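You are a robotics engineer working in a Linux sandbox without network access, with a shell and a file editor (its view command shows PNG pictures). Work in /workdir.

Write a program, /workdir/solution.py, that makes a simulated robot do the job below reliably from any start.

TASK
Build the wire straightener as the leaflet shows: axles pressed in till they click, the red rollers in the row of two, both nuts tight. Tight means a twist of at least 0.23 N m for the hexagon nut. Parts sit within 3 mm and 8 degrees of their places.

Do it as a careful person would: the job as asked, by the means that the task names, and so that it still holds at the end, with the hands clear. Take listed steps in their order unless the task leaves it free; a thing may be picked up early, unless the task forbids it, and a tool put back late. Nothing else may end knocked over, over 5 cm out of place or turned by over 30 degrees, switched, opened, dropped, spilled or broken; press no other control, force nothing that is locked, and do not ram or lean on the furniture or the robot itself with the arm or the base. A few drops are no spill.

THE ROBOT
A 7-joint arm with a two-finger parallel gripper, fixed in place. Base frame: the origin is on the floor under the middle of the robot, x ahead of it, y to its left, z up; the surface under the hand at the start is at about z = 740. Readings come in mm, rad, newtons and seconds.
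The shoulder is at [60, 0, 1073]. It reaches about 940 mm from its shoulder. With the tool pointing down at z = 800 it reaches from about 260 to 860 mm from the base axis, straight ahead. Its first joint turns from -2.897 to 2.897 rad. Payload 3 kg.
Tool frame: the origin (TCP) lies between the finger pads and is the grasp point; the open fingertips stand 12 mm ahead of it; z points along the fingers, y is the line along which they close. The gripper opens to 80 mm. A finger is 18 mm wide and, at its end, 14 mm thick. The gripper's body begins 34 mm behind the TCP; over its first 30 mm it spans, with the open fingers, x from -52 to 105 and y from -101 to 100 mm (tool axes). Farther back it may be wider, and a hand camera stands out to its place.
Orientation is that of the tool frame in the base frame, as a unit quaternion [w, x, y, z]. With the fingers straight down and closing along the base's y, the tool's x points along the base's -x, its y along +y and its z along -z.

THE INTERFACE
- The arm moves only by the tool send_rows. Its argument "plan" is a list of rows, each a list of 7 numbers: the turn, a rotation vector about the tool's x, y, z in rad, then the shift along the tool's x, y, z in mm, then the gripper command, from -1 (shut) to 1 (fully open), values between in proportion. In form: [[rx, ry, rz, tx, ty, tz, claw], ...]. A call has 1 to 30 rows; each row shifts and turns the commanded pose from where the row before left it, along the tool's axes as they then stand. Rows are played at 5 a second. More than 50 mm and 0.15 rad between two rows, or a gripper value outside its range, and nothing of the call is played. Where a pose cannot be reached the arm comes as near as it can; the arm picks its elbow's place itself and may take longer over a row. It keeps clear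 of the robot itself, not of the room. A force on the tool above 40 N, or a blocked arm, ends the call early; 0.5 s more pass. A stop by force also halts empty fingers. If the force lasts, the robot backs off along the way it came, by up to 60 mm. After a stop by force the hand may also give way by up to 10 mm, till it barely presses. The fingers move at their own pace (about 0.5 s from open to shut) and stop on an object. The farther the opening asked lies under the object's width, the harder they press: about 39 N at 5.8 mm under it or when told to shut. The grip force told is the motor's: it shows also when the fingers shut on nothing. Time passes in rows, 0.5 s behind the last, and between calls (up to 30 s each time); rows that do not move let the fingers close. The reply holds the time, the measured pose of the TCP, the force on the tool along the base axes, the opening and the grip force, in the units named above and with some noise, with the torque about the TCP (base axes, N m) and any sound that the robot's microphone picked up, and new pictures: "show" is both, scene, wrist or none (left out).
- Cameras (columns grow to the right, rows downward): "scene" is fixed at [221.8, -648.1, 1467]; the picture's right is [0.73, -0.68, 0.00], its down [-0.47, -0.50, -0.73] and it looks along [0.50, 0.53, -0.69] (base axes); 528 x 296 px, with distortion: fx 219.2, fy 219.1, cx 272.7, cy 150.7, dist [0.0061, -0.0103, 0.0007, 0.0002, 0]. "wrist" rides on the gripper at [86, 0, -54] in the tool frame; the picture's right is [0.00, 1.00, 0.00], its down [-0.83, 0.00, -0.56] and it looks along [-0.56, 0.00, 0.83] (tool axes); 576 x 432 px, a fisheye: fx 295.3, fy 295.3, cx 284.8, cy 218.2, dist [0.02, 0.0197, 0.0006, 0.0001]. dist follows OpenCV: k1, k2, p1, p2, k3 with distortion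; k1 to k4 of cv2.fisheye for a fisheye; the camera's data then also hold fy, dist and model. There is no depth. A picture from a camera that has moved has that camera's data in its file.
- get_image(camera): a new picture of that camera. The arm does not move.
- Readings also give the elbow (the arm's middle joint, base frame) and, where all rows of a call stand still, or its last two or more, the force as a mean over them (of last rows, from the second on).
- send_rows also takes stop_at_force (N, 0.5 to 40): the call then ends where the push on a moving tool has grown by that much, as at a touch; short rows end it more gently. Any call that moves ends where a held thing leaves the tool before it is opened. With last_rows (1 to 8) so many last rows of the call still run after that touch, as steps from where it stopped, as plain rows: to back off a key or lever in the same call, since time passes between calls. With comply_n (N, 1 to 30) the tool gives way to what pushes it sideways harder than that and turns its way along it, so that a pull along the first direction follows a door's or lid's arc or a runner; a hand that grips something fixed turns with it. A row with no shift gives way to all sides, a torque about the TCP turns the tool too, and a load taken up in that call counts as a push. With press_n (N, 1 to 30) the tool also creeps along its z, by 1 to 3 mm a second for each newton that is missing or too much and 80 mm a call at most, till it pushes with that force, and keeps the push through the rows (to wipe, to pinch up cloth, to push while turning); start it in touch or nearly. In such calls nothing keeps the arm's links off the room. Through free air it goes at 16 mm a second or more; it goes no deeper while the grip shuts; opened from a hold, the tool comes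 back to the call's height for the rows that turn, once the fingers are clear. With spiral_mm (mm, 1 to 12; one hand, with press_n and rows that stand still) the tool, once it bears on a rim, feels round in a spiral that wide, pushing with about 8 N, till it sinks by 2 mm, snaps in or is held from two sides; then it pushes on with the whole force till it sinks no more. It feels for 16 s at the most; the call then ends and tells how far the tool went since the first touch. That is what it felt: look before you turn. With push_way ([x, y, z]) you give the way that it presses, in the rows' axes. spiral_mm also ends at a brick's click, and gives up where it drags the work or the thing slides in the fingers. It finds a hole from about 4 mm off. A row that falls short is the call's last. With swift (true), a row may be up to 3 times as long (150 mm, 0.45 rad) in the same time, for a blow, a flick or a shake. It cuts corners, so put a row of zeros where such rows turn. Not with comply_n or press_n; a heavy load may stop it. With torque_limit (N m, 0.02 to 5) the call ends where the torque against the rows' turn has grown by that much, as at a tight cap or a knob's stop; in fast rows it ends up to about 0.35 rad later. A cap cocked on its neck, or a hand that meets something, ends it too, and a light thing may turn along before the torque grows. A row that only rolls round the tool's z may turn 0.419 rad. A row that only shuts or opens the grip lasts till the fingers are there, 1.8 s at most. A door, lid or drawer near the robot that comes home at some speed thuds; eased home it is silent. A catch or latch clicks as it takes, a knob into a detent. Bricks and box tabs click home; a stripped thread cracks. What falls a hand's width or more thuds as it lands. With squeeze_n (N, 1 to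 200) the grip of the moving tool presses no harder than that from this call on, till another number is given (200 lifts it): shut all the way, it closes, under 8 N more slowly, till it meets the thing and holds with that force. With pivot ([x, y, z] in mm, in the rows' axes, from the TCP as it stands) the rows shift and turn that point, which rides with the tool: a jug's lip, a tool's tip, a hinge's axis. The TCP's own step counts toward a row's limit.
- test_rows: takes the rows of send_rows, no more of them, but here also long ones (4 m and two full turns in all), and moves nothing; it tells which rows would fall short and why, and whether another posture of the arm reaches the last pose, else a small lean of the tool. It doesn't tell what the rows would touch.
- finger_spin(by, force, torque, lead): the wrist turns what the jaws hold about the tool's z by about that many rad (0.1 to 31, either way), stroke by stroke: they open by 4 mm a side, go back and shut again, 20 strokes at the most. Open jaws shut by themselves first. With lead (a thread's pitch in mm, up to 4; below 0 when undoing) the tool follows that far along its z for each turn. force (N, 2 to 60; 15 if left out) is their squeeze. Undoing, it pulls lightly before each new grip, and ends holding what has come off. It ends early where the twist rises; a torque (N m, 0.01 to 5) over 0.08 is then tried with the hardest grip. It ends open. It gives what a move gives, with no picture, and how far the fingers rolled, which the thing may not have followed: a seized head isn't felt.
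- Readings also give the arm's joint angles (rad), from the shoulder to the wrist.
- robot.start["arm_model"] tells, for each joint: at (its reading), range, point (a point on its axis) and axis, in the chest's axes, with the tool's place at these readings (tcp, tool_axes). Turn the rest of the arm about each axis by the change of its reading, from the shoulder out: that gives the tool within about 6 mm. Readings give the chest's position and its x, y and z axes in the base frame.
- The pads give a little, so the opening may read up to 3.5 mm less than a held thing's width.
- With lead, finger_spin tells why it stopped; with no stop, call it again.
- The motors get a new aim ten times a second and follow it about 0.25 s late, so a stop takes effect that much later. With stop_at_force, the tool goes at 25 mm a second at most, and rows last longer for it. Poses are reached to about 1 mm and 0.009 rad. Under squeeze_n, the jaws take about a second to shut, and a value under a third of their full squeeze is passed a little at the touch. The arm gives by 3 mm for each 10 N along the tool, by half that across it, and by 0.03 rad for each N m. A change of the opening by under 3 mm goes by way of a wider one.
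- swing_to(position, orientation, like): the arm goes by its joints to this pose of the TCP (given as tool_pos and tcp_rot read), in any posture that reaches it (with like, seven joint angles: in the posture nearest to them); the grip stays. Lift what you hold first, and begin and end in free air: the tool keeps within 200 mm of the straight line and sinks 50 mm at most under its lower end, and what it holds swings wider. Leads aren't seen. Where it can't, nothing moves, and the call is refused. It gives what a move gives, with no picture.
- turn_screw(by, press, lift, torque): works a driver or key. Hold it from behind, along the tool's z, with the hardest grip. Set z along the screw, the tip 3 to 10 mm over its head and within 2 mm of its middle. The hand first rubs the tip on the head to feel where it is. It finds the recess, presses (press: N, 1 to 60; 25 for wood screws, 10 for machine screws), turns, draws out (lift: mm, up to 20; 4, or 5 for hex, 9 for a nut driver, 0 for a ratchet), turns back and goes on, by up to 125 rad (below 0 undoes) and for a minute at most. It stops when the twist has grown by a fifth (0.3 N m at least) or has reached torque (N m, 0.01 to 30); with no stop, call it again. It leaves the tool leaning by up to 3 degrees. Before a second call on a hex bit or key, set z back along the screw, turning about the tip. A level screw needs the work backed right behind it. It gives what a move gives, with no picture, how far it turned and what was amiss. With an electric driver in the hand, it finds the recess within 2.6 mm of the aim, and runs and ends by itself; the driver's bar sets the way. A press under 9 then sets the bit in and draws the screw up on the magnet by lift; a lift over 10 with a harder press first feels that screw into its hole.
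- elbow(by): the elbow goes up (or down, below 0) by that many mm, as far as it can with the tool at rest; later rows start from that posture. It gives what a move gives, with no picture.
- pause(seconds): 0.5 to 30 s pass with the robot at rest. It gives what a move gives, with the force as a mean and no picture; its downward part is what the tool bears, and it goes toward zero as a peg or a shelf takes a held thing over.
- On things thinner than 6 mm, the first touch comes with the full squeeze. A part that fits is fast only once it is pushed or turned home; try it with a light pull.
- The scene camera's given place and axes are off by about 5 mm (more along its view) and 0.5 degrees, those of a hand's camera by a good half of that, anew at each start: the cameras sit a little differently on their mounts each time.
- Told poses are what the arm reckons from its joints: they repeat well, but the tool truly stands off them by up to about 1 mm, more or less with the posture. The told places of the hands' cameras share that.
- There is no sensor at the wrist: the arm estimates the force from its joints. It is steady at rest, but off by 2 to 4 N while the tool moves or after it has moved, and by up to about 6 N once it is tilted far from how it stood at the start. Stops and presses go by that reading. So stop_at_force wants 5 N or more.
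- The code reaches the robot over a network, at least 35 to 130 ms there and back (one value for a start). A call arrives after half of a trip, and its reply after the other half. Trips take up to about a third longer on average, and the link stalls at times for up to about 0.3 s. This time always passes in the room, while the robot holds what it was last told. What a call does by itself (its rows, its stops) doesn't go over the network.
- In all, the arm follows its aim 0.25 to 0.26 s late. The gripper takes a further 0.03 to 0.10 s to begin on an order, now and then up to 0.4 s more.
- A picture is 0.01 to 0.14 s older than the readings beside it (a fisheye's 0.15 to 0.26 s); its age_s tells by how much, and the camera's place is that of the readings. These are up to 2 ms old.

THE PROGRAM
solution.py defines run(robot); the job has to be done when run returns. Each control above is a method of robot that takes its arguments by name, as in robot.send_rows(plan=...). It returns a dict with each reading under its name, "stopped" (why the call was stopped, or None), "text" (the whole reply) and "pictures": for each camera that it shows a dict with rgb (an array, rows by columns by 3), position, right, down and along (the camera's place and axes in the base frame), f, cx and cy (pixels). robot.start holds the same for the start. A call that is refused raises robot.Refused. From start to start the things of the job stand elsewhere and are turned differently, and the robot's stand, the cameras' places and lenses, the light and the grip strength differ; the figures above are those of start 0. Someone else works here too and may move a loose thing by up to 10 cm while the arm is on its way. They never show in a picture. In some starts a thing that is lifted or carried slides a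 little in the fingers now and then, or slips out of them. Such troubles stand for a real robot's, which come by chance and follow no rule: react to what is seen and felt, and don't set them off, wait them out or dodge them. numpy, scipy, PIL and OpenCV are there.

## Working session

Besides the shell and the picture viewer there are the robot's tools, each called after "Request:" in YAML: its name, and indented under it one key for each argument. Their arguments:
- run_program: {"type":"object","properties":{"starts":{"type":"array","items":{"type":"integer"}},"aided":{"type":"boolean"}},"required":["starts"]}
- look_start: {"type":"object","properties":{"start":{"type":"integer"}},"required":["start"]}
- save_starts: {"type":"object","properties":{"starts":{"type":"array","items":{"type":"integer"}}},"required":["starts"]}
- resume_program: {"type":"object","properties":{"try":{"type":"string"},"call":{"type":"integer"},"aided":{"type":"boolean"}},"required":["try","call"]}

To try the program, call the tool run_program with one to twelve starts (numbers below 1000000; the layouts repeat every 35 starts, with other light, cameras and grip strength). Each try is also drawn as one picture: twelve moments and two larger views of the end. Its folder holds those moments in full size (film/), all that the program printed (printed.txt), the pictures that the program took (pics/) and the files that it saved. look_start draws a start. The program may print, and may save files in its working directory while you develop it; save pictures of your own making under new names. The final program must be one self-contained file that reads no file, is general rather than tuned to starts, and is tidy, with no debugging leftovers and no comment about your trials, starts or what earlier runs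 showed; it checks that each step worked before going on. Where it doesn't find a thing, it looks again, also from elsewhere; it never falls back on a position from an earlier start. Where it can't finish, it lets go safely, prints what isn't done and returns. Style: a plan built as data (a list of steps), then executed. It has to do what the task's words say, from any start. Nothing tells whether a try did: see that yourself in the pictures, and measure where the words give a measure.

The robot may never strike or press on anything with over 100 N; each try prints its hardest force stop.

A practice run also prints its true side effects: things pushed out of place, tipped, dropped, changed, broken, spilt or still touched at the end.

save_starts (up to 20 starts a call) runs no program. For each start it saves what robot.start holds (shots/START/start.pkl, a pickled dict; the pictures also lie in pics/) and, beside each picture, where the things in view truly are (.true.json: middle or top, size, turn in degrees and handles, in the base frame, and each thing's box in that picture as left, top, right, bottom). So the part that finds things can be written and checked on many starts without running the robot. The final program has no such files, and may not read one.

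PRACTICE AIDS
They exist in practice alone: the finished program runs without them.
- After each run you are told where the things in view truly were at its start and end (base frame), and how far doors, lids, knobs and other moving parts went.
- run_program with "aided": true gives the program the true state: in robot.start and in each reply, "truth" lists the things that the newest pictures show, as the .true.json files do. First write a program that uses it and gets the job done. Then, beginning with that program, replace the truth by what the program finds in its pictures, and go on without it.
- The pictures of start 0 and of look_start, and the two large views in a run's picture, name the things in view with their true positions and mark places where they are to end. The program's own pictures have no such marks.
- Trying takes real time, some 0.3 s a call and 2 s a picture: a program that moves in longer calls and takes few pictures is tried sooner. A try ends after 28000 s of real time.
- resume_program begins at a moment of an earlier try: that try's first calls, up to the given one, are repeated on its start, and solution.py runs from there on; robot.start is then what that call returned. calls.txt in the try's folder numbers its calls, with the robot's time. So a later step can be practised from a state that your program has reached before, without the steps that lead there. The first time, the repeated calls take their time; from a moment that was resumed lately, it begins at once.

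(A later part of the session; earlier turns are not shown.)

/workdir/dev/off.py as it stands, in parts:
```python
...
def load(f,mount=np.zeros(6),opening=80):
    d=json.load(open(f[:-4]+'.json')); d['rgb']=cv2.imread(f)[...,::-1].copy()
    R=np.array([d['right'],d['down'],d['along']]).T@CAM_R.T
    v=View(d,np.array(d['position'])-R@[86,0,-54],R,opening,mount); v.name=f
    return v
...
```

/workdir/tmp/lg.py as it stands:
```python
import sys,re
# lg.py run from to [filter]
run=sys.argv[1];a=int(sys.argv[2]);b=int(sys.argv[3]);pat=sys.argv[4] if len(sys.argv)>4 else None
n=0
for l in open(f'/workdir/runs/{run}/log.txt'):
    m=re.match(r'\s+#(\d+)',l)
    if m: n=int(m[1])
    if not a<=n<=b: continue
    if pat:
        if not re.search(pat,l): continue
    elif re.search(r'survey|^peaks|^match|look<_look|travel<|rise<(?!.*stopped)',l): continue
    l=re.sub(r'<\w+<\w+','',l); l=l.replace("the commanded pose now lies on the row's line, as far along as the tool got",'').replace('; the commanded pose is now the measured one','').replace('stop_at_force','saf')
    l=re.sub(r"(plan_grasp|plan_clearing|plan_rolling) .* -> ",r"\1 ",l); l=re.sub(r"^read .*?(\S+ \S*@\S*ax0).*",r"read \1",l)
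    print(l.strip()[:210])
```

```bash
cd /workdir && python3 tmp/lg.py 030_start17 505 650 | cut -c1-250 | head -110
```

```text
#505 t821.9 roll n8  p[370.7, 408.6, 862.2] F[-0.6, 0.2, -0.7] Mz0.08 o40.3 g0.1
#506 t822.8 grip n1  p[371.5, 408.2, 862.2] F[0.7, 0.2, -0.4] Mz0.04 o16.3 g42.3
#507 t823.6 take_anew n1  p[371.5, 408.2, 862.2] F[0.1, 1.0, -2.9] Mz0.06 o16.3 g42.2
#508 t826.5 roll n12  p[365.7, 405.9, 862.0] F[-18.7, -10.8, 0.0] Mz-0.01 o16.3 g42.1
#509 t827.5 roll n2  p[367.0, 407.5, 861.8] F[-12.6, -6.0, -2.3] Mz0.11 o16.3 g41.9
#510 t829.3 grip n1  p[367.0, 407.6, 861.8] F[0.1, 1.6, -0.3] Mz0.16 o40.3 g0.1
#511 t832.6 roll n14  p[371.8, 408.4, 863.9] F[-1.5, 0.6, -0.7] Mz0.07 o40.3 g0.1
#512 t833.6 grip n1  p[371.8, 408.5, 864.0] F[-2.0, 0.9, -0.4] Mz0.09 o16.0 g41.7
#513 t834.4 take_anew n1  p[371.8, 408.5, 864.0] F[-2.3, 0.2, 2.0] Mz0.1 o16.0 g42.5
#514 t837.4 roll n12  p[365.8, 406.0, 862.6] F[-19.3, -6.7, 4.7] Mz-0.03 o16.0 g41.7
#515 t838.3 roll n2  p[366.9, 407.7, 862.4] F[-15.6, -3.8, 3.0] Mz0.08 o16.0 g42.5
#516 t839.5 grip n1  p[366.9, 407.6, 862.4] F[-1.2, 1.8, 0.1] Mz0.11 o39.9 g0.1
#517 t842.9 roll n14  p[371.7, 408.3, 862.5] F[-0.6, -0.8, 0.5] Mz0.23 o39.9 g0.1
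#518 t843.8 grip n1  p[371.6, 408.1, 862.4] F[-0.3, -1.2, 0.7] Mz0.22 o16.0 g41.8
#519 t844.6 take_anew n1  p[371.7, 408.2, 862.3] F[-11.2, -6.4, 5.7] Mz0.21 o16.0 g42.5
#520 t846.6 roll n12  p[370.7, 400.1, 861.6] F[0.2, -0.1, 1.7] Mz0.08 o16.0 g42.2 stopped in row 8: the force on the tool passed its limit at 40 N (the readings are from after the stop)
#521 t847.6 roll n2  p[368.2, 400.2, 861.6] F[-9.0, -2.8, 3.0] Mz0.18 o16.0 g42.1
#522 t849.0 grip n1  p[368.1, 400.2, 861.6] F[0.1, 0.4, 0.8] Mz0.11 o39.9 g0.0
#523 t851.1 roll n8  p[371.0, 400.4, 861.3] F[0.0, 0.8, -1.4] Mz0.07 o39.9 g0.1
#524 t852.1 grip n1  p[368.5, 402.8, 861.8] F[-5.7, 5.6, -1.2] Mz0.15 o16.0 g42.1
#525 t852.8 take_anew n1  p[368.7, 403.2, 861.7] F[-12.0, -16.7, 9.6] Mz0.11 o16.0 g42.2
#526 t855.8 roll n12  p[370.5, 404.2, 860.4] F[-9.6, -14.6, 6.1] Mz0.18 o16.0 g41.5
#527 t856.8 roll n2  p[370.1, 403.8, 860.3] F[-10.8, -14.6, 6.4] Mz0.23 o16.0 g41.7
#528 t858.6 grip n1  p[370.0, 403.7, 860.4] F[-0.6, 0.1, 0.3] Mz0.3 o39.9 g0.0
#529 t861.9 roll n14  p[372.4, 408.3, 859.9] F[-0.8, -0.4, -0.3] Mz0.23 o39.9 g0.0
#530 t862.9 grip n1  p[371.9, 408.7, 859.6] F[-1.9, 1.4, 0.5] Mz0.17 o16.3 g42.4
#531 t863.6 take_anew n1  p[371.9, 408.7, 859.6] F[-1.0, 0.5, 2.6] Mz0.14 o16.3 g41.3
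#532 t866.7 roll n12  p[366.0, 406.9, 858.1] F[-18.8, -8.9, 3.7] Mz0.18 o16.3 g42.0
#533 t867.7 roll n2  p[367.4, 408.4, 857.9] F[-12.5, -1.0, 1.2] Mz0.11 o16.3 g41.8
#534 t869.5 grip n1  p[367.4, 408.4, 857.9] F[-0.8, 0.8, -0.4] Mz0.18 o40.3 g0.1
#535 t872.8 roll n14  p[371.8, 408.7, 858.3] F[-1.4, 1.3, 0.9] Mz0.0 o40.3 g0.1
#536 t873.8 grip n1  p[371.8, 408.6, 858.6] F[-0.8, 2.4, 2.0] Mz0.06 o16.3 g42.0
#537 t874.5 take_anew n1  p[371.8, 408.7, 858.5] F[1.5, 2.6, 4.3] Mz0.11 o16.0 g42.0
#538 t877.5 roll n12  p[365.9, 406.9, 857.7] F[-10.9, -5.5, 0.5] Mz-0.08 o16.0 g42.1
#539 t878.5 roll n2  p[367.5, 408.6, 857.6] F[-10.4, -1.5, 2.6] Mz0.18 o16.0 g41.5
#540 t879.8 grip n1  p[367.5, 408.5, 857.6] F[0.1, 0.1, 0.2] Mz0.24 o39.9 g0.1
#541 t883.2 roll n14  p[370.2, 408.3, 857.7] F[-0.6, 0.0, -1.5] Mz0.01 o39.9 g0.1
#542 t884.2 grip n1  p[371.1, 407.6, 857.5] F[0.4, 0.4, -0.7] Mz0.03 o16.0 g42.1
#543 t884.9 take_anew n1  p[371.2, 407.6, 857.5] F[-11.5, -5.3, 4.3] Mz0.02 o16.0 g42.0
#544 t887.9 roll n12  p[369.6, 405.0, 856.5] F[-17.7, -12.8, 6.0] Mz0.11 o16.0 g42.5
#545 t888.8 roll n2  p[369.6, 404.9, 856.3] F[-16.1, -14.3, 4.8] Mz0.32 o16.0 g42.3
#546 t890.2 grip n1  p[370.1, 404.9, 856.2] F[0.5, -0.2, -0.1] Mz0.31 o39.9 g0.0
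#547 t893.6 roll n14  p[375.2, 409.2, 856.4] F[-0.8, 0.2, -0.4] Mz0.16 o39.9 g0.1
#548 t894.9 grip n1  p[372.9, 410.5, 856.3] F[-6.1, 3.0, 0.3] Mz0.16 o16.0 g42.0
#549 t895.8 take_anew n1  p[372.9, 410.5, 856.3] F[-7.0, -0.2, 3.7] Mz0.24 o16.0 g42.0
#550 t897.8 roll n12  p[370.4, 400.7, 856.1] F[-2.1, 6.1, -0.2] Mz-0.06 o16.0 g41.9 stopped in row 8: the force on the tool passed its limit at 40 N (the readings are from after the stop)
#551 t898.8 roll n2  p[368.3, 400.7, 856.0] F[-8.1, 2.7, 4.1] Mz0.21 o16.0 g41.5
#552 t900.1 grip n1  p[368.2, 400.6, 855.9] F[-0.8, 1.6, 0.4] Mz0.12 o39.9 g0.0
#553 t902.3 roll n8  p[371.7, 399.5, 855.8] F[-2.5, -0.4, -2.0] Mz0.19 o39.9 g0.0
#554 t903.2 grip n1  p[368.2, 402.7, 856.0] F[-9.1, 6.2, 1.3] Mz0.03 o16.0 g41.9
#555 t904.0 take_anew n1  p[368.4, 403.0, 855.9] F[-16.6, -14.1, 12.5] Mz-0.01 o16.0 g42.0
#556 t907.0 roll n12  p[380.4, 398.4, 855.4] F[15.5, -19.9, 4.1] Mz0.3 o13.3 g41.8
#557 t908.0 roll n2  p[381.9, 392.1, 855.7] F[2.3, -2.4, -0.3] Mz0.22 o0.0 g32.5 stopped in row 2: the force on the tool passed its limit at 47 N (the readings are from after the stop)
#558 t909.0 grip n1  p[380.6, 393.7, 855.5] F[0.2, -0.2, 0.0] Mz0.14 o39.9 g0.0
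#559 t911.1 roll n13  p[371.7, 410.0, 857.8] F[-1.7, 3.7, -2.3] Mz0.06 o40.7 g0.0 stopped in row 8: the force on the tool passed its limit at 45 N (the readings are from after the stop)
#560 t912.1 grip n1  p[372.5, 409.7, 857.8] F[-1.1, 0.2, -0.6] Mz0.17 o0.0 g26.1
#561 t912.8 take_anew n1  p[372.0, 407.1, 854.0] F[-1.2, 0.1, 0.6] Mz0.21 o0.0 g25.9
#562 t916.0 roll n12  p[372.1, 408.2, 853.5] F[-0.9, 0.3, -0.8] Mz0.24 o0.0 g26.1 out of reach, approached as far as the arm can: row 10 (row 10: joint 7 at its end (1 is at the shoulder); short by 0.0 mm and 0
#563 t917.0 roll n2  p[372.2, 407.8, 854.4] F[-1.9, 0.3, 0.4] Mz0.12 o0.0 g25.6 out of reach, approached as far as the arm can: row 1 (row 1: joint 7 at its end (1 is at the shoulder); short by 0.0 mm and 0.244
#564 t917.9 grip n1  p[372.2, 407.8, 854.4] F[-0.9, 0.8, 0.1] Mz0.13 o39.9 g0.0
#565 t919.4 roll n16  p[356.6, 421.5, 854.5] F[-5.8, 2.5, 1.2] Mz-0.02 o40.3 g0.6 stopped in row 5: the force on the tool passed its limit at 60 N (the readings are from after the stop)
#566 t920.4 grip n1  p[358.3, 420.8, 854.0] F[1.0, 0.3, 0.5] Mz0.09 o0.0 g31.0
#567 t921.1 take_anew n1  p[373.4, 407.7, 854.3] F[-0.1, 0.3, -1.0] Mz0.07 o0.0 g31.1
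#568 t922.5 roll n12  p[373.2, 406.8, 854.3] F[-0.6, -1.0, -0.2] Mz0.08 o0.0 g30.4 out of reach, approached as far as the arm can: row 4 (row 4: joint 7 at its end (1 is at the shoulder); short by 0.0 mm and 0.
#569 t923.2 roll n2  p[373.2, 406.8, 854.3] F[-0.9, -0.7, -0.4] Mz0.09 o0.0 g30.7 out of reach, approached as far as the arm can: row 1 (row 1: joint 7 at its end (1 is at the shoulder); short by 0.0 mm and 0.2
#570 t924.2 grip n1  p[373.2, 406.8, 854.3] F[-0.7, -1.0, -0.3] Mz0.09 o39.9 g0.0
SETBACK a move was refused: the rows must be a list of 1 to 30 entries
SETBACK a move was refused: row 1 steps farther than a row can; nothing moved
fit_bed [[V579 V581 V583 V585 V587 V589 V591 V593 V595 V597] (457.9,312.5,315.1) [] [5 3 2]] -> [(452.1,305.3,320.0) 0.94]
fit_standing [[V589 V579 V585] spanner@(700.4,377.9,135.9)z754] -> [spanner@(700.8,376.3,-43.1)z754 0.65]  cpu1.2
fit_standing [[V579 V587 V585] spanner@(824.4,321.9,13.3)] -> [spanner@(825.2,318.1,14.9) 0.62]  cpu1.4
fit_standing [[V597 V595 V579] nut@(301.4,362.9,0.0)] -> [nut@(301.7,360.3,43.6) 0.54]  cpu2.2
fit_standing [[V579 V585 V583] nut@(515.4,36.9,0.0)] -> [nut@(516.7,28.9,5.4) 0.73]  cpu2.0
fit_standing [[V579 V585 V583] nut@(369.4,290.9,0.0)] -> [nut@(372.2,293.8,1.0) 0.49]  cpu2.1
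fit_standing [[V587 V589 V593] nut@(487.4,-49.1,0.0)] -> [nut@(482.7,-47.7,23.2) 0.59]  cpu2.1
fit_standing [[V597 V595 V593] nut@(367.3,402.9,-44.9)z852] -> [nut@(365.4,403.5,-10.5)z852 0.31]  cpu2.1
fit_standing [[V597 V595 V579] nut@(307.4,356.9,0.0)z758] -> [nut@(313.3,355.0,18.5)z758 0.53]  cpu2.0
fit_standing [[V579 V585 V583] nut@(365.4,306.9,0.0)z758] -> [nut@(367.0,311.2,22.1)z758 0.56]  cpu2.2
fit_standing [[V597 V595 V579] nut@(301.4,362.9,0.0)] -> [nut@(301.7,360.3,43.6) 0.54]  cpu2.3
fit_standing [[V579 V585 V583] nut@(515.4,36.9,0.0)] -> [nut@(516.7,28.9,5.4) 0.73]  cpu2.1
fit_standing [[V579 V585 V583] nut@(369.4,290.9,0.0)] -> [nut@(372.2,293.8,1.0) 0.49]  cpu2.3
fit_standing [[V587 V589 V593] nut@(487.4,-49.1,0.0)] -> [nut@(482.7,-47.7,23.2) 0.59]  cpu2.2
fit_standing [[V579 V585 V583] nut@(391.4,272.9,0.0)z758] -> [nut@(388.1,276.7,27.9)z758 0.46]  cpu2.4
fit_standing [[V579 V585 V583] nut@(523.4,174.9,0.0)z758] -> [nut@(522.6,181.2,29.1)z758 0.66]  cpu1.9
fit_standing [[V579 V585 V583] nut@(519.4,180.9,0.0)z770] -> [nut@(518.0,185.1,19.6)z770 0.67]  cpu1.8
read [ [V579 V581 V583 V585 V587 V589 V591 V593 V595 V597]] -> None [spanner@(700.8,376.3,-43.1)z754 nut@(516.7,28.9,5.4)](452.1,305.3,320.0) cpu40.1
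#598 test would fall short: row 1, 2, 3, 4, 5 (row 1: joint 2, 7 at its end (1 is at the shoulder); short by 91.0 mm and
#599 test would fall short: row 1, 2, 3, 4, 5 (row 1: joint 2, 7 at its end (1 is at the shoulder); short by 91.0 mm and
#600 test would fall short: row 1, 2, 3, 4 (row 1: joint 2, 7 at its end (1 is at the shoulder); short by 136.0 mm and 0
#601 test would fall short: row 1, 2, 3, 4, 5, 6, 7 (row 1: joint 2, 7 at its end (1 is at the shoulder); short by 28.0
#602 test would fall short: row 1, 2, 3, 4, 5, 6, 7, 8 (row 1: joint 2, 7 at its end (1 is at the shoulder); short by 28
#603 test would fall short: row 1, 2, 3, 4, 5, 6, 7, 8 (row 1: joint 2, 7 at its end (1 is at the shoulder); short by 31
#604 test would fall short: row 1, 2, 3, 4 (row 1: joint 2, 7 at its end (1 is at the shoulder); short by 135.0 mm and 0
#605 test would fall short: row 1, 2, 3, 4, 5, 6, 7, 8 (row 1: joint 2, 7 at its end (1 is at the shoulder); short by 34
#606 test would fall short: row 1, 2, 3, 4, 5, 6 (row 1: joint 2, 7 at its end (1 is at the shoulder); short by 68.0 mm
#607 test would fall short: row 1, 2, 3, 4, 5, 6, 7 (row 1: joint 2, 7 at its end (1 is at the shoulder); short by 28.0
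#608 test would fall short: row 1, 2, 3, 4 (row 1: joint 2, 7 at its end (1 is at the shoulder); short by 134.0 mm and 0
#609 test would fall short: row 1, 2, 3, 4, 5 (row 1: joint 2, 7 at its end (1 is at the shoulder); short by 91.0 mm and
#610 test would fall short: row 1, 2, 3, 4, 5, 6, 7, 8 (row 1: joint 2, 7 at its end (1 is at the shoulder); short by 34
#611 test would fall short: row 1, 2, 3, 4 (row 1: joint 2, 7 at its end (1 is at the shoulder); short by 136.0 mm and 0
#612 test would fall short: row 1, 2, 3, 4, 5, 6, 7, 8 (row 1: joint 2, 7 at its end (1 is at the shoulder); short by 31
#613 test would fall short: row 1, 2, 3, 4, 5, 6, 7, 8 (row 1: joint 2, 7 at its end (1 is at the shoulder); short by 28
#614 test would fall short: row 1, 2, 3, 4, 5 (row 1: joint 2, 7 at its end (1 is at the shoulder); short by 91.0 mm and
#615 test would fall short: row 1, 2, 3, 4 (row 1: joint 2, 7 at its end (1 is at the shoulder); short by 136.0 mm and 0
#616 test would fall short: row 1, 2, 3, 4, 5, 6 (row 1: joint 2, 7 at its end (1 is at the shoulder); short by 68.0 mm
#617 test would fall short: row 1, 2, 3, 4, 5, 6, 7, 8 (row 1: joint 2, 7 at its end (1 is at the shoulder); short by 28
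#618 test would fall short: row 1, 2, 3, 4, 5, 6, 7, 8 (row 1: joint 2, 7 at its end (1 is at the shoulder); short by 31
#619 test would fall short: row 1, 2, 3, 4, 5 (row 1: joint 2, 7 at its end (1 is at the shoulder); short by 91.0 mm and
#620 test would fall short: row 1, 2, 3, 4 (row 1: joint 2, 7 at its end (1 is at the shoulder); short by 136.0 mm and 0
#621 test would fall short: row 1, 2, 3, 4, 5, 6, 7 (row 1: joint 2, 7 at its end (1 is at the shoulder); short by 28.0
```

```bash
cd /workdir && grep -n "joint angles" runs/030_start15/calls.txt | head -3; head -c 1500 runs/030_start15/calls.txt; ls runs/030_start15 | head -20
```

```text
1 3.4 s send_rows
2 4.2 s send_rows
3 7.2 s send_rows
4 7.9 s send_rows
5 9.8 s send_rows
6 11.2 s send_rows
7 11.9 s send_rows
8 15.2 s send_rows
9 16.0 s send_rows
10 19.4 s send_rows
11 20.2 s send_rows
12 22.4 s send_rows
13 23.1 s send_rows
14 26.4 s send_rows
15 27.1 s send_rows
16 28.7 s send_rows
17 32.0 s send_rows
18 32.8 s send_rows
19 34.7 s send_rows
20 35.5 s send_rows
21 37.5 s send_rows
22 38.3 s send_rows
23 40.3 s send_rows
24 41.1 s send_rows
25 43.3 s send_rows
26 44.0 s send_rows
27 46.1 s send_rows
28 46.9 s send_rows
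29 48.9 s send_rows
30 49.7 s send_rows
31 52.5 s send_rows
32 54.0 s send_rows
33 55.6 s send_rows
34 56.4 s send_rows
35 58.2 s send_rows
36 59.0 s send_rows
37 73.2 s test_rows
38 78.1 s send_rows
39 78.9 s send_rows
40 79.9 s send_rows
41 80.7 s send_rows
42 81.3 s test_rows
43 82.5 s send_rows
44 84.5 s send_rows
45 85.9 s send_rows
46 86.9 s send_rows
47 88.9 s send_rows
48 89.0 s test_rows
49 95.6 s send_rows
50 96.6 s send_rows
51 97.3 s send_rows
52 99.4 s send_rows
53 101.4 s send_rows
54 102.4 s send_rows
55 104.2 s send_rows
56 108.5 s test_rows
57 110.6 s send_rows
58 111.4 s send_rows
59 112.4 s send_rows
60 113.2 s send_rows
61 113.7 s test_rows
62 115.0 s send_rows
63 116.3 s send_rows
64 118.7 s send_rows
65 120.1 s send_rows
66 120.2 s test_rows
67 122.1 s send_rows
68 126.3 s send_rows
69 127.1 s send_rows
70 128.0 s send_rows
71 129.8 s send_rows
72 131.1 s send_rows
73 133.2 s send_rows
74 134.3 s send_rows
75 136.1 s scalls.txt
film
film.png
log.txt
looks.pkl
pics
printed.txt
solution.py
```

```bash
cd /workdir && for s in 18 20 21 46; do echo == $s; grep -B3 -A2 "passed its limit" runs/030_start$s/log.txt | cut -c1-200 | sed 's/<\w*<\w*//'; done
```

```text
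== 18
  #411 t632.2 grip n1  p[551.1, -467.8, 897.4] F[-0.9, -0.1, 1.4] Mz0.02 o34.9 g0.0 
  #412 t634.1 approach n7  p[550.3, -468.5, 772.2] F[-2.0, -1.0, 2.6] Mz0.0 o34.9 g0.2 
  #413 t635.5 pick n3 {'stop_at_force': 9} p[550.1, -468.5, 752.9] F[-2.1, 0.7, 6.3] Mz-0.03 o34.9 g0.0 
  #414 t636.4 grip n1  p[550.1, -468.4, 752.9] F[-3.5, 0.2, 5.5] Mz-0.04 o20.2 g0.1 stopped in row 1: the force on the tool passed its limit at 40 N (the readings are from after the sto
  #415 t637.2 grip n1  p[550.0, -468.4, 752.9] F[-1.8, -0.9, 1.7] Mz-0.04 o34.9 g0.2 
SETBACK the fingers did not close on the nut
--
  #557 t860.0 travel n8  p[549.4, -468.1, 920.0] F[-1.3, -1.4, -0.2] Mz0.01 o34.6 g0.2 
  #558 t862.2 approach n8  p[550.0, -467.7, 773.9] F[-0.7, -1.1, 2.2] Mz-0.02 o34.6 g0.2 
  #559 t863.6 pick n3 {'stop_at_force': 9} p[549.9, -468.1, 752.9] F[0.3, -0.1, 2.9] Mz-0.02 o34.6 g0.0 
  #560 t864.4 grip n1  p[550.2, -467.8, 752.9] F[-0.1, -0.2, 1.1] Mz-0.14 o19.4 g0.4 stopped in row 1: the force on the tool passed its limit at 40 N (the readings are from after the st
  #561 t865.2 grip n1  p[550.1, -467.8, 752.9] F[-0.5, -0.2, 0.1] Mz-0.17 o35.3 g0.1 
SETBACK the fingers did not close on the nut
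== 20
plan_grasp [ [nut@(602.4,161.7,6.1)]] -> [nut@(602.4,161.7,6.1) [6.94 Pose([602.4, 161.7, 752.8],0.11,0.00) 35.00 Hold(nut,[0.0, 0.0, 12.8],-0.000)]]  
  #464 t741.5 grip n1  p[600.8, 162.6, 898.4] F[0.2, 1.4, -0.5] Mz-0.09 o35.0 g0.0 
  #465 t743.5 approach n7  p[602.6, 161.3, 773.9] F[-0.4, -1.5, 1.1] Mz-0.13 o35.0 g0.1 
  #466 t745.1 pick n3 {'stop_at_force': 9} p[602.0, 161.2, 752.6] F[-0.3, 0.1, -1.1] Mz-0.08 o35.0 g0.1 stopped in row 3: the force on the tool passed its limit at 40 N (the readings
  #467 t746.1 grip n1  p[602.0, 161.2, 752.5] F[-0.3, -0.2, -1.1] Mz-0.15 o16.3 g45.2 
pick [ nut@(602.4,161.7,6.1) [6.98 Pose([601.9, 162.9, 752.8],0.08,0.00) 35.00 Hold(nut,[0.0, 0.0, 12.8],-0.000)]] -> True Hold(nut,[-0.4, 0.0, 12.5],-0.000) 
== 21
  #530 t876.5 grip n1  p[730.6, 179.0, 897.1] F[-1.2, 2.0, 0.0] Mz0.34 o35.0 g0.1 
  #531 t878.6 approach n8  p[731.7, 177.9, 772.6] F[-0.6, 1.6, -0.7] Mz-0.07 o35.0 g0.0 
  #532 t880.0 pick n3 {'stop_at_force': 9} p[731.0, 178.2, 752.0] F[-1.0, 1.2, 1.9] Mz0.21 o35.0 g0.1 
  #533 t880.8 grip n1  p[730.9, 178.1, 752.0] F[-0.7, 0.8, 1.8] Mz0.12 o23.5 g0.0 stopped in row 1: the force on the tool passed its limit at 40 N (the readings are from after the stop)
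  #534 t881.5 grip n1  p[730.8, 178.0, 752.0] F[-0.2, 0.3, 1.0] Mz0.12 o35.4 g0.0 
SETBACK the fingers did not close on the nut
--
  #792 t1270.4 press n6 {'press_n': 25} p[496.4, 371.9, 852.9] F[-5.8, -4.8, 23.0] Mz-0.26 o17.3 g33.9 
  #793 t1276.2 roll n26 {'press_n': 25} p[496.8, 372.3, 852.9] F[-5.3, -2.7, 26.4] Mz0.93 o16.7 g33.4 
  #794 t1277.9 press n6 {'press_n': 2} p[496.8, 372.4, 852.9] F[1.5, 4.5, 1.2] Mz0.46 o16.7 g34.4 
  #795 t1279.6 grip n1  p[496.8, 372.0, 852.9] F[-1.3, 1.3, 0.7] Mz0.12 o29.6 g0.0 stopped in row 1: the force on the tool passed its limit at 40 N (the readings are from after the sto
  #796 t1280.5 tighten n2  p[497.3, 372.5, 853.2] F[-0.9, -0.1, 0.5] Mz0.3 o29.6 g0.1 
  #797 t1281.5 grip n1  p[497.3, 372.4, 853.1] F[0.0, 0.4, 0.8] Mz0.19 o17.7 g33.9 
--
  #804 t1295.4 press n6 {'press_n': 25} p[496.8, 371.9, 852.9] F[-8.5, -6.5, 27.5] Mz0.07 o17.3 g34.0 
  #805 t1301.1 roll n26 {'press_n': 25} p[497.3, 372.2, 852.9] F[-4.2, -6.6, 27.1] Mz0.97 o16.7 g34.0 
  #806 t1302.9 press n6 {'press_n': 2} p[497.2, 372.2, 852.9] F[4.6, 4.9, -1.1] Mz0.66 o17.0 g33.7 
  #807 t1303.7 grip n1  p[496.6, 371.6, 852.9] F[-1.8, 0.5, 1.0] Mz0.0 o25.2 g0.3 stopped in row 1: the force on the tool passed its limit at 40 N (the readings are from after the stop
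carry_out [ [nut [128.0, 0.0]]] -> None  cpu1.4
  #808 t1304.9 rise n3  p[496.6, 372.2, 920.4] F[0.1, 0.1, 0.2] Mz-0.01 o39.8 g0.0 
== 46
  #616 t979.1 grip n1  p[398.5, 397.0, 854.5] F[-0.4, -0.4, -1.0] Mz0.0 o29.6 g0.1 
  #617 t981.3 tighten n8  p[397.4, 397.9, 854.4] F[-1.0, 1.0, -0.9] Mz0.0 o29.6 g0.1 
  #618 t982.3 grip n1  p[398.2, 397.2, 854.3] F[0.4, -1.4, -1.0] Mz0.23 o16.8 g28.8 
  #619 t983.4 press n6 {'press_n': 25} p[398.1, 397.5, 853.4] F[-0.4, 0.5, -0.2] Mz0.23 o16.8 g29.0 stopped in row 3: the force on the tool passed its limit at 40 N (the readings ar
  #620 t989.1 roll n26 {'press_n': 25} p[398.4, 397.2, 853.3] F[-7.0, -10.0, 26.2] Mz0.58 o16.8 g28.7 
  #621 t990.9 press n6 {'press_n': 2} p[398.3, 397.2, 853.3] F[-2.0, -3.1, 0.6] Mz0.41 o17.2 g28.7 
```

View /workdir/runs/030_start15/film.png

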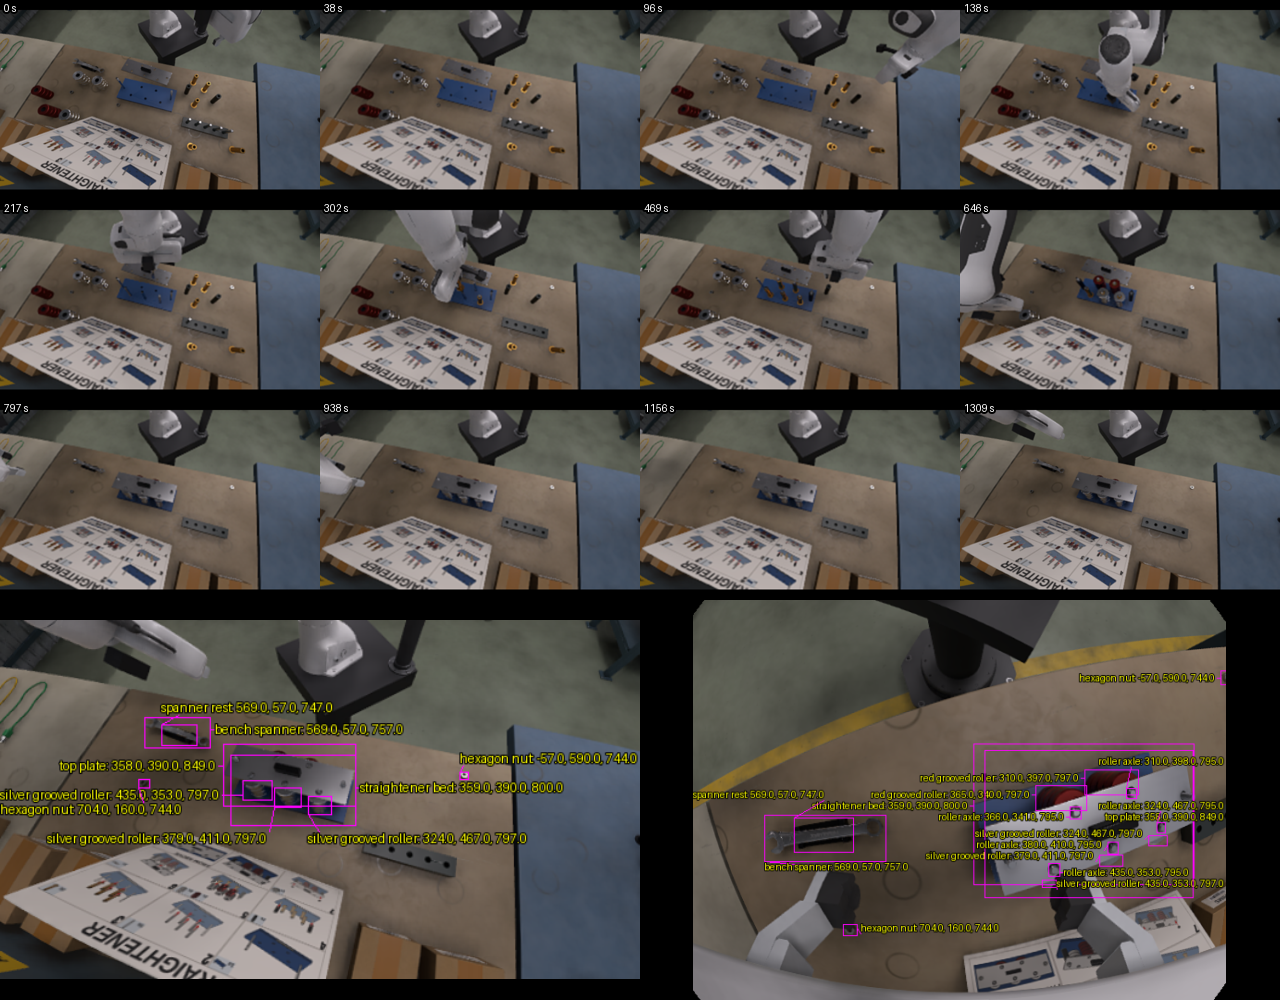

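```bash
cd /workdir && ls runs/030_start15/pics | head -4; cat runs/030_start15/pics/$(ls runs/030_start15/pics | grep json | head -2 | tail -1); python3 - <<'P'
import pickle,glob
s=pickle.load(open(glob.glob('shots/*/start.pkl')[0],'rb'))
print(s.keys()); print(s['arm_model'])
P
for s in 19 21 46; do echo == $s; grep -E "tighten" runs/030_start$s/log.txt | head -42 | awk '{o="";for(i=1;i<=NF;i++){if($i~/^o[0-9]/)o=$i; if($i~/^Mz/)m=$i; if($i~/^p\[/)z=$(i+2)}; split($3,a,"<"); printf "%s:%s,%s ", substr(a[1],1,2),substr(o,2),(a[1]=="roll"&&$4!="n1")?z m:""}'; echo; done
```

```text
000_scene.json
000_scene.png
000_wrist.json
000_wrist.png
{"position": [39.7, 439.6, 1105.2], "right": [-0.0001, 1.0, -0.0013], "down": [0.8274, 0.0009, 0.5616], "along": [0.5616, -0.0011, -0.8274], "f": 295.3, "cx": 284.8, "cy": 218.2, "fy": 295.3, "dist": [0.02, 0.0197, 0.0006, 0.0001], "model": "fisheye", "age_s": 0.163}dict_keys(['stopped', 'text', 'time_s', 'tool_pos', 'tcp_rot', 'wrist_force', 'moment', 'opening', 'finger_force', 'joint angles', 'elbow', 'chest position', 'chest axes', 'pictures', 'arm_model'])
{'at': [0.63233, -0.30613, 0.03072, 2.46632, 0.01117, 0.98157, 0.65467], 'range': [[-2.86234, 2.86234], [-1.72788, 1.72788], [-2.86234, 2.86234], [0.10472, 3.03687], [-2.86234, 2.86234], [-0.57596, 3.12414], [-3.64774, 2.07694]], 'point': [[60.0, 0.0, 0.0], [60.0, 0.0, 0.0], [-16.8, -56.3, 301.3], [45.1, -7.8, 326.2], [333.9, 215.5, 181.3], [333.9, 215.5, 181.3], [403.7, 269.1, 74.3]], 'axis': [[0.0, 0.0, 1.0], [-0.5911, 0.8066, 0.0], [-0.2431, -0.1782, 0.9535], [-0.6144, 0.7889, -0.0092], [0.659, 0.5067, -0.5559], [-0.6096, 0.7928, 0.0], [-0.0001, -0.0001, -1.0]], 'slides': [False, False, False, False, False, False, False], 'tcp': [403.7, 269.1, -25.7], 'tool_axes': [[-1.0, -0.0007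, 0.0001], [-0.0007, 1.0, -0.0001], [-0.0001, -0.0001, -1.0]]}
== 19
ro:17.4, ro:17.1, ro:16.5, ro:16.5, ro:17.1, ro:17.4, ro:17.7, ro:18.3, ro:18.6, ro:18.6, ro:18.6, ro:18.6, ro:18.6, ro:18.3, ro:18.0, gr:30.0, ti:30.0, gr:16.8, pr:16.8, ro:16.5,852.6]Mz0.45 pr:16.5, gr:30.6, ti:30.6, gr:17.7, pr:17.7, ro:16.5,852.5]Mz0.41 pr:16.5, gr:29.4, ti:29.7, gr:17.7, pr:17.7, ro:17.1,852.8]Mz0.34 pr:17.1, gr:30.0, ti:30.0, gr:17.4, pr:17.4, ro:16.8,852.5]Mz0.48 pr:16.8, gr:39.9, ro:17.4, ro:17.1, 
== 21
ro:17.3, ro:17.0, ro:16.7, ro:16.0, ro:16.3, ro:16.7, ro:17.3, ro:17.7, ro:18.0, ro:18.4, ro:18.4, ro:18.4, ro:18.4, ro:18.4, ro:18.0, gr:29.9, ti:29.9, gr:16.3, pr:16.3, ro:16.7,853.0]Mz0.7 pr:16.7, gr:29.6, ti:29.6, gr:17.7, pr:17.7, ro:16.7,853.0]Mz0.64 pr:16.7, gr:30.6, ti:30.6, gr:17.3, pr:17.3, ro:16.7,852.9]Mz0.8 pr:16.7, gr:39.8, ro:17.7, ro:17.3, ro:17.0, ro:16.3, ro:16.7, ro:17.0, ro:17.3, ro:18.0, 
== 46
ro:16.8, ro:17.2, ro:17.6, ro:17.9, ro:18.3, ro:18.7, ro:18.7, ro:18.7, ro:18.7, ro:18.3, ro:18.3, ro:17.9, ro:17.6, ro:17.2, ro:16.8, gr:29.6, ti:29.6, gr:16.8, pr:16.8, ro:16.8,853.3]Mz0.58 pr:17.2, gr:30.0, ti:30.0, gr:17.6, pr:17.6, ro:16.8,853.4]Mz0.45 pr:16.8, gr:30.0, ti:30.0, gr:17.6, pr:17.6, ro:16.8,853.4]Mz0.52 pr:16.8, gr:30.0, ti:30.0, gr:17.6, pr:17.6, ro:17.2,853.7]Mz0.57 pr:17.2, gr:30.0, ti:30.0, gr:17.6, 
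```

```bash
cd /workdir && python3 tmp/lg.py 030_start16 470 830 | grep -v "test would" | cut -c1-260 | grep -v "^fit_standing.*\(nut\|spanner\)@" | grep -v "^fit_bed" | head -120
```

```text
#470 t781.8 pick n5 {'saf': 9} p[525.1, 329.4, 796.5] F[-1.6, -1.5, -1.0] Mz0.21 o70.1 g0.1
#471 t783.4 grip n1  p[525.1, 329.6, 796.7] F[-1.5, -1.2, -0.9] Mz0.14 o51.8 g30.9
pick [ red roller@(525.2,329.2,0.0) [11.29 Pose([525.4, 329.9, 796.0],-0.79,0.00) 70.00 Hold(red roller,[0.0, 0.0, 56.0],-0.000)]] -> True Hold(red roller,[-0.25, 0.0, 56.7],-0.000)
#475 t788.7 look n1  p[411.1, 416.4, 938.5] F[-0.5, -0.5, -3.4] Mz0.01 o51.8 g30.9
fit_held [V475 red roller@(411.2,416.2,-44.8)z882] -> [red roller@(410.4,416.2,-44.8)z881 0.77]
#476 t789.6 line_up n1  p[412.4, 416.0, 938.9] F[0.1, 0.0, -3.5] Mz-0.03 o51.8 g31.2
#477 t790.7 line_up n2  p[412.4, 416.7, 908.0] F[0.4, -1.4, -3.9] Mz0.13 o51.8 g31.0
line_up [ [red roller [40.0, -29.0]]] -> Pose([412.6, 416.0, 817.4],-0.79,0.04)
#478 t795.3 lower n19 {'saf': 8} p[412.2, 416.5, 818.0] F[-1.4, 0.0, 0.6] Mz0.1 o51.8 g30.6 stopped in row 19: the force on the tool changed by as much as was asked;
lower [ Pose([412.6, 416.0, 817.4],-0.79,0.04)] -> True
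#479 t797.1 press n6 {'press_n': 10} p[412.3, 416.7, 817.9] F[-3.1, -2.0, 9.1] Mz0.01 o51.8 g30.9
#480 t799.0 grip n1  p[412.3, 416.6, 817.9] F[-0.6, -0.4, 0.0] Mz0.03 o63.8 g0.0
carry_out [ [red roller [40.0, -29.0]]] -> None
plan_grasp [silver roller@(563.4,155.9,0.0) [6.72 Pose([563.4, 155.9, 796.0],0.26,0.00) 70.00 Hold(silver roller,[0.0, 0.0, 56.0],-0.000)]]
#484 t804.5 look n1  p[550.0, 203.8, 926.8] F[-0.5, -0.5, -0.3] Mz0.05 o63.8 g0.2
#485 t805.6 inspect n2  p[563.0, 155.7, 897.8] F[0.0, -1.2, 0.1] Mz0.09 o63.8 g0.1
#486 t806.5 look n1  p[562.8, 156.2, 897.7] F[-0.1, -1.0, 0.0] Mz0.23 o63.8 g0.1
fit_standing [[V486 V484] silver roller@(563.4,155.9,0.0)] -> [silver roller@(565.1,155.5,0.0) 0.80]
plan_grasp [silver roller@(565.1,155.5,0.0) [6.72 Pose([565.1, 155.5, 796.0],0.26,0.00) 70.00 Hold(silver roller,[0.0, 0.0, 56.0],-0.000)]]
#488 t807.9 grip n1  p[562.8, 156.1, 897.7] F[-0.1, -1.1, 0.0] Mz0.25 o69.8 g0.1
#489 t809.3 approach n4  p[564.4, 155.4, 835.3] F[-0.8, -1.2, 0.6] Mz0.25 o69.8 g0.1
#490 t811.6 pick n5 {'saf': 9} p[564.5, 155.8, 794.5] F[-0.9, -0.8, -0.3] Mz0.2 o69.8 g0.0
#491 t813.2 grip n1  p[564.3, 155.7, 794.5] F[-0.9, -0.5, -0.7] Mz0.06 o51.5 g31.0
pick [ silver roller@(565.1,155.5,0.0) [6.72 Pose([563.4, 155.9, 796.0],0.26,0.00) 70.00 Hold(silver roller,[0.0, 0.0, 56.0],-0.000)]] -> True Hold(silver roller,[-0.67, 0.0, 54.5],-0.000)
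#495 t819.0 grip n1  p[530.5, 293.1, 934.8] F[-0.7, -0.2, -0.2] Mz0.05 o80.0 g0.1
SETBACK the silver roller slipped out of the fingers
fit_lying [[V506 V504 V500] silver roller@(545.4,265.9,95.5)ax0.000] -> [silver roller@(543.9,262.3,102.9)ax0.000 0.52]
fit_standing [[V504 V506 V502] silver roller@(647.4,219.9,0.0)] -> [silver roller@(649.2,220.3,0.0) 0.97]
fit_standing [[V504 V502 V506] silver roller@(735.4,135.9,0.0)] -> [silver roller@(737.3,136.8,0.0) 0.85]
read silver roller@(543.9,262.3,102.9)ax0
plan_grasp [silver roller@(543.9,262.3,102.9)ax0.000 [108.57 Pose([540.4, 277.8, 766.0],1.80,0.00) 70.00 Hold(silver roller,[51.84, -0.0, -0.0],-1.571)]]
#519 t868.1 look n1  p[491.7, 266.9, 930.6] F[-0.4, -0.4, -0.8] Mz-0.05 o80.0 g0.1
#520 t869.2 inspect n2  p[540.1, 278.0, 900.2] F[-1.2, -0.3, -0.1] Mz0.13 o80.0 g0.1
#521 t870.1 look n1  p[540.0, 277.8, 900.0] F[-1.0, -0.2, -0.6] Mz0.07 o80.0 g0.1
fit_lying [[V521 V519] silver roller@(543.9,262.3,102.9)ax0.000] -> [silver roller@(541.1,272.5,101.3)ax0.000 0.55]
plan_grasp [silver roller@(541.1,272.5,101.3)ax0.000 [108.51 Pose([538.0, 288.1, 766.0],1.77,0.00) 70.00 Hold(silver roller,[51.84, 0.0, -0.0],-1.571)]]
#523 t871.7 grip n1  p[540.0, 277.8, 900.0] F[-0.8, -0.2, -0.5] Mz-0.08 o70.1 g0.0
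#524 t873.3 approach n5  p[538.8, 288.4, 818.6] F[-0.3, -1.3, 0.0] Mz0.09 o70.1 g0.1
#525 t876.0 pick n6 {'saf': 9} p[538.6, 288.4, 766.3] F[-0.3, -0.5, -0.2] Mz0.13 o70.1 g0.0
#526 t877.6 grip n1  p[538.5, 288.2, 766.1] F[-0.3, -0.8, -0.4] Mz0.16 o51.8 g31.1
pick [ silver roller@(541.1,272.5,101.3)ax0.000 [108.57 Pose([540.4, 277.8, 766.0],1.80,0.00) 70.00 Hold(silver roller,[51.84, -0.0, -0.0],-1.571)]] -> True Hold(silver roller,[51.87, 0.0, 0.1],-1.571)
plan_parking [] -> [[673.36, -6.14] Pose([687.1, -14.1, 766.1],-0.52,-0.00)]  cpu1.3
#530 t887.1 look n1  p[686.7, -13.9, 967.0] F[-0.3, -1.5, -3.2] Mz0.12 o51.4 g29.2
fit_held [V530 silver roller@(672.9,-6.0,-29.8)z941ax-0.001] -> [silver roller@(664.7,-2.1,-29.8)z931ax0.166 0.76]
#531 t890.8 set_down n11  p[696.5, -19.1, 781.6] F[-0.3, -2.0, -3.5] Mz0.15 o51.4 g29.1
#532 t893.1 set_down n7 {'saf': 6} p[696.3, -18.0, 766.1] F[-0.3, -1.9, -3.2] Mz0.25 o51.4 g29.7 stopped in row 7: the force on the tool changed by as much as was asked;
#533 t894.1 grip n1  p[696.4, -18.1, 766.2] F[-0.1, -2.3, -0.4] Mz0.12 o68.5 g0.0
park [] -> None  cpu2.3
plan_grasp [silver roller@(674.0,-5.9,-30.0)ax0.000 [25.73 Pose([687.8, -13.8, 766.0],2.62,-0.50) 70.00 Hold(silver roller,[-45.49, 0.0, 24.85],1.071)]]
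#537 t903.2 look n1  p[725.5, -95.0, 930.2] F[-0.3, -1.4, -1.9] Mz0.06 o68.5 g0.1
#538 t904.3 inspect n2  p[750.6, -51.3, 899.6] F[0.4, -2.8, -1.5] Mz0.17 o68.5 g0.1
#539 t905.1 look n1  p[750.5, -51.2, 899.8] F[0.5, -2.6, -1.5] Mz0.22 o68.5 g0.1
fit_lying [[V539 V537] silver roller@(674.0,-5.9,-30.0)ax0.000] -> [silver roller@(643.1,0.6,-5.4)ax0.000 0.54]
plan_grasp [silver roller@(643.1,0.6,-5.4)ax0.000 [27.26 Pose([658.9, -0.9, 766.0],3.05,-0.50) 70.00 Hold(silver roller,[-45.49, 0.0, 24.85],1.071)]]
#541 t907.0 grip n1  p[750.5, -51.2, 899.8] F[0.5, -2.7, -1.8] Mz0.16 o70.4 g0.0
#544 t911.4 approach n6  p[658.6, -1.0, 821.3] F[-0.3, -2.5, -1.2] Mz-0.12 o70.4 g0.1
#545 t914.5 pick n6 {'saf': 9} p[658.3, -1.9, 769.6] F[0.0, -2.1, -1.0] Mz0.16 o70.4 g0.1 stopped in row 6: the force on the tool changed by as much as was asked;
SETBACK the hand met something on its way to the silver roller
fit_lying [[V555 V557 V553] silver roller@(673.4,-12.1,0.0)ax0.000] -> [silver roller@(675.8,-12.8,-4.4)ax0.000 0.41]
fit_standing [[V557 V555 V559] silver roller@(647.4,219.9,0.0)] -> [silver roller@(648.8,220.3,0.0) 0.91]
fit_standing [[V555 V557 V559] silver roller@(735.4,135.9,0.0)] -> [silver roller@(737.1,136.5,0.0) 0.84]
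fit_lying [[V559 V561 V557] silver roller@(471.4,599.9,119.4)ax0.000] -> [silver roller@(473.1,605.0,110.3)ax0.000 0.23]
read silver roller@(675.8,-12.8,-4.4)ax0
plan_grasp [silver roller@(675.8,-12.8,-4.4)ax0.000 [26.31 Pose([691.6, -14.0, 766.0],3.06,-0.50) 70.00 Hold(silver roller,[-45.49, 0.0, 24.85],1.071)]]
#570 t969.4 look n1  p[758.3, 52.7, 932.2] F[-0.6, -2.5, -1.1] Mz0.1 o80.0 g0.1
#571 t970.3 inspect n2  p[759.0, 34.5, 924.3] F[-0.6, -3.3, -2.2] Mz0.05 o80.0 g0.2 out of reach, approached as far as the arm can: row 1 (row 1: the arm is stretched; short by 20.0 mm and 0.017 rad)
#572 t971.1 look n1  p[759.1, 35.2, 924.0] F[-0.6, -3.1, -2.1] Mz0.09 o80.0 g0.0
fit_lying [[V572 V570] silver roller@(675.8,-12.8,-4.4)ax0.000] -> [silver roller@(656.7,-15.9,-24.3)ax0.000 0.20]
SETBACK the silver roller is not where it seemed to be
fit_lying [[V581 V579 V583] silver roller@(677.4,-14.1,143.2)ax0.000] -> [silver roller@(676.8,-14.5,150.9)ax0.000 0.39]
fit_standing [[V581 V583 V577] silver roller@(647.4,219.9,0.0)] -> [silver roller@(649.0,220.3,0.0) 0.94]
fit_standing [[V581 V583] silver roller@(735.4,135.9,0.0)] -> [silver roller@(737.3,136.5,0.0) 0.80]
read silver roller@(676.8,-14.5,150.9)ax0
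plan_grasp [silver roller@(735.4,135.9,0.0) [6.76 Pose([735.4, 135.9, 796.0],0.26,0.00) 70.00 Hold(silver roller,[0.0, 0.0, 56.0],-0.000)]]
#596 t1022.3 look n1  p[722.3, 183.4, 930.6] F[-0.9, -1.5, -1.0] Mz0.16 o80.0 g0.1
#597 t1023.4 inspect n2  p[735.4, 135.8, 899.9] F[-0.9, 0.5, -0.2] Mz0.11 o80.0 g0.0
#598 t1024.2 look n1  p[735.4, 135.3, 900.2] F[-0.7, 0.3, -0.2] Mz0.1 o80.0 g0.1
fit_standing [[V598 V596] silver roller@(735.4,135.9,0.0)] -> [silver roller@(736.9,136.5,0.0) 0.81]
plan_grasp [silver roller@(736.9,136.5,0.0) [6.76 Pose([736.9, 136.5, 796.0],0.26,0.00) 70.00 Hold(silver roller,[0.0, 0.0, 56.0],-0.000)]]
#600 t1025.6 grip n1  p[735.4, 135.3, 900.2] F[-0.7, 0.3, -0.2] Mz0.09 o70.1 g0.1
#601 t1027.1 approach n4  p[737.2, 136.0, 839.2] F[-0.7, -1.3, -0.9] Mz-0.01 o70.1 g0.0
#602 t1029.4 pick n5 {'saf': 9} p[737.4, 136.3, 796.1] F[-1.6, 0.2, 0.1] Mz0.32 o70.1 g0.0
#603 t1031.0 grip n1  p[737.4, 136.5, 796.1] F[-1.6, 0.2, 0.0] Mz0.3 o51.5 g30.9
pick [ silver roller@(736.9,136.5,0.0) [6.76 Pose([735.4, 135.9, 796.0],0.26,0.00) 70.00 Hold(silver roller,[0.0, 0.0, 56.0],-0.000)]] -> True Hold(silver roller,[0.45, 0.0, 56.1],-0.000)
#607 t1040.4 look n1  p[358.7, 538.9, 937.6] F[-0.5, -0.6, -3.1] Mz0.09 o51.5 g31.0
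fit_held [V607 silver roller@(359.0,538.4,119.7)z881] -> [silver roller@(357.7,539.1,119.7)z880 0.77]
#608 t1041.4 line_up n1  p[361.1, 538.5, 939.7] F[-0.9, -1.0, -3.5] Mz0.14 o51.5 g31.2
#609 t1042.4 line_up n2  p[361.1, 538.9, 909.1] F[-0.6, -0.6, -4.5] Mz0.15 o51.5 g30.8
line_up [ [silver roller [-80.0, 29.0]]] -> Pose([361.5, 539.4, 818.9],2.09,0.01)
#610 t1046.9 lower n19 {'saf': 8} p[361.1, 538.9, 817.3] F[0.2, 1.0, 1.0] Mz0.27 o51.4 g31.2
lower [ Pose([361.5, 539.4, 818.9],2.09,0.01)] -> True
#611 t1048.7 press n6 {'press_n': 10} p[361.2, 538.9, 817.3] F[-1.0, -0.5, 5.9] Mz0.16 o51.4 g30.5
#612 t1050.9 grip n1  p[361.2, 538.9, 817.3] F[-0.9, -1.2, -0.6] Mz0.11 o64.3 g0.1
carry_out [ [silver roller [-80.0, 29.0]]] -> None
plan_grasp [silver roller@(647.4,219.9,0.0) [6.81 Pose([647.4, 219.9, 796.0],0.26,0.00) 70.00 Hold(silver roller,[0.0, 0.0, 56.0],-0.000)]]
#616 t1057.4 look n1  p[634.2, 268.9, 928.5] F[-0.3, -1.4, 0.0] Mz0.04 o64.3 g0.0
#617 t1058.5 inspect n2  p[647.7, 220.5, 899.9] F[-0.3, -0.6, -0.4] Mz0.09 o64.3 g0.1
#618 t1059.4 look n1  p[647.5, 220.1, 899.6] F[-0.2, -1.2, -1.3] Mz0.03 o64.3 g0.1
fit_standing [[V618 V616] silver roller@(647.4,219.9,0.0)] -> [silver roller@(648.7,220.4,0.0) 0.81]
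plan_grasp [silver roller@(648.7,220.4,0.0) [6.81 Pose([648.7, 220.4, 796.0],0.26,0.00) 70.00 Hold(silver roller,[0.0, 0.0, 56.0],-0.000)]]
#620 t1060.9 grip n1  p[647.6, 220.0, 899.5] F[-0.2, -1.0, -1.0] Mz0.13 o70.4 g0.0
#621 t1062.3 approach n4  p[648.8, 219.9, 836.5] F[-0.8, 0.4, -0.9] Mz0.14 o70.4 g0.0
#622 t1064.6 pick n5 {'saf': 9} p[649.3, 220.1, 795.7] F[-1.1, -1.1, -0.7] Mz0.24 o70.4 g0.1
#623 t1066.1 grip n1  p[649.1, 220.3, 795.5] F[-1.0, -1.0, -0.5] Mz0.11 o51.7 g30.8
pick [ silver roller@(648.7,220.4,0.0) [6.81 Pose([647.4, 219.9, 796.0],0.26,0.00) 70.00 Hold(silver roller,[0.0, 0.0, 56.0],-0.000)]] -> True Hold(silver roller,[0.33, 0.0, 55.5],-0.000)
#626 t1069.6 grip n1  p[648.8, 220.4, 907.9] F[-0.7, -1.2, -0.5] Mz0.04 o79.8 g0.0
SETBACK the silver roller slipped out of the fingers
fit_lying [[V637 V633 V639] silver roller@(675.4,-22.1,159.2)ax0.000] -> [silver roller@(675.2,-26.1,157.8)ax0.000 0.30]
fit_lying [[V641 V639 V631] silver roller@(473.4,597.9,119.4)ax0.000] -> [silver roller@(472.7,605.6,110.4)ax0.000 0.26]
fit_standing [[V639 V641 V631] silver roller@(535.4,539.9,0.0)] -> [silver roller@(541.3,539.7,0.0) 0.35]
fit_lying [[V637 V633 V639] silver roller@(676.8,-14.5,150.9)ax0.000] -> [silver roller@(681.2,-27.8,155.9)ax0.000 0.30]
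fit_standing [[V635 V633 V631] silver roller@(375.4,63.9,0.0)] -> [silver roller@(378.4,64.7,0.0) 0.23]
read silver roller@(675.2,-26.1,157.8)ax0
plan_grasp [silver roller@(675.2,-26.1,157.8)ax0.000 [42.92 Pose([660.6, -20.1, 766.0],-0.64,-0.50) 70.00 Hold(silver roller,[-45.49, 0.0, 24.85],1.071)]]
#652 t1120.3 look n1  p[631.7, 65.0, 928.7] F[-1.6, 1.5, 0.7] Mz-0.13 o79.8 g0.1
#653 t1121.4 inspect n2  p[601.5, 24.0, 899.0] F[-2.3, 1.7, 0.8] Mz-0.13 o79.8 g0.0
#654 t1122.3 look n1  p[601.7, 24.1, 899.3] F[-2.4, 1.6, 0.7] Mz-0.02 o79.8 g0.0
fit_lying [[V654 V652] silver roller@(675.2,-26.1,157.8)ax0.000] -> [silver roller@(681.3,-19.2,147.5)ax0.000 0.37]
SETBACK the silver roller is not where it seemed to be
fit_lying [[V664 V666 V662] silver roller@(673.4,-12.1,0.0)ax0.000] -> [silver roller@(673.8,-11.9,3.1)ax0.000 0.42]
```

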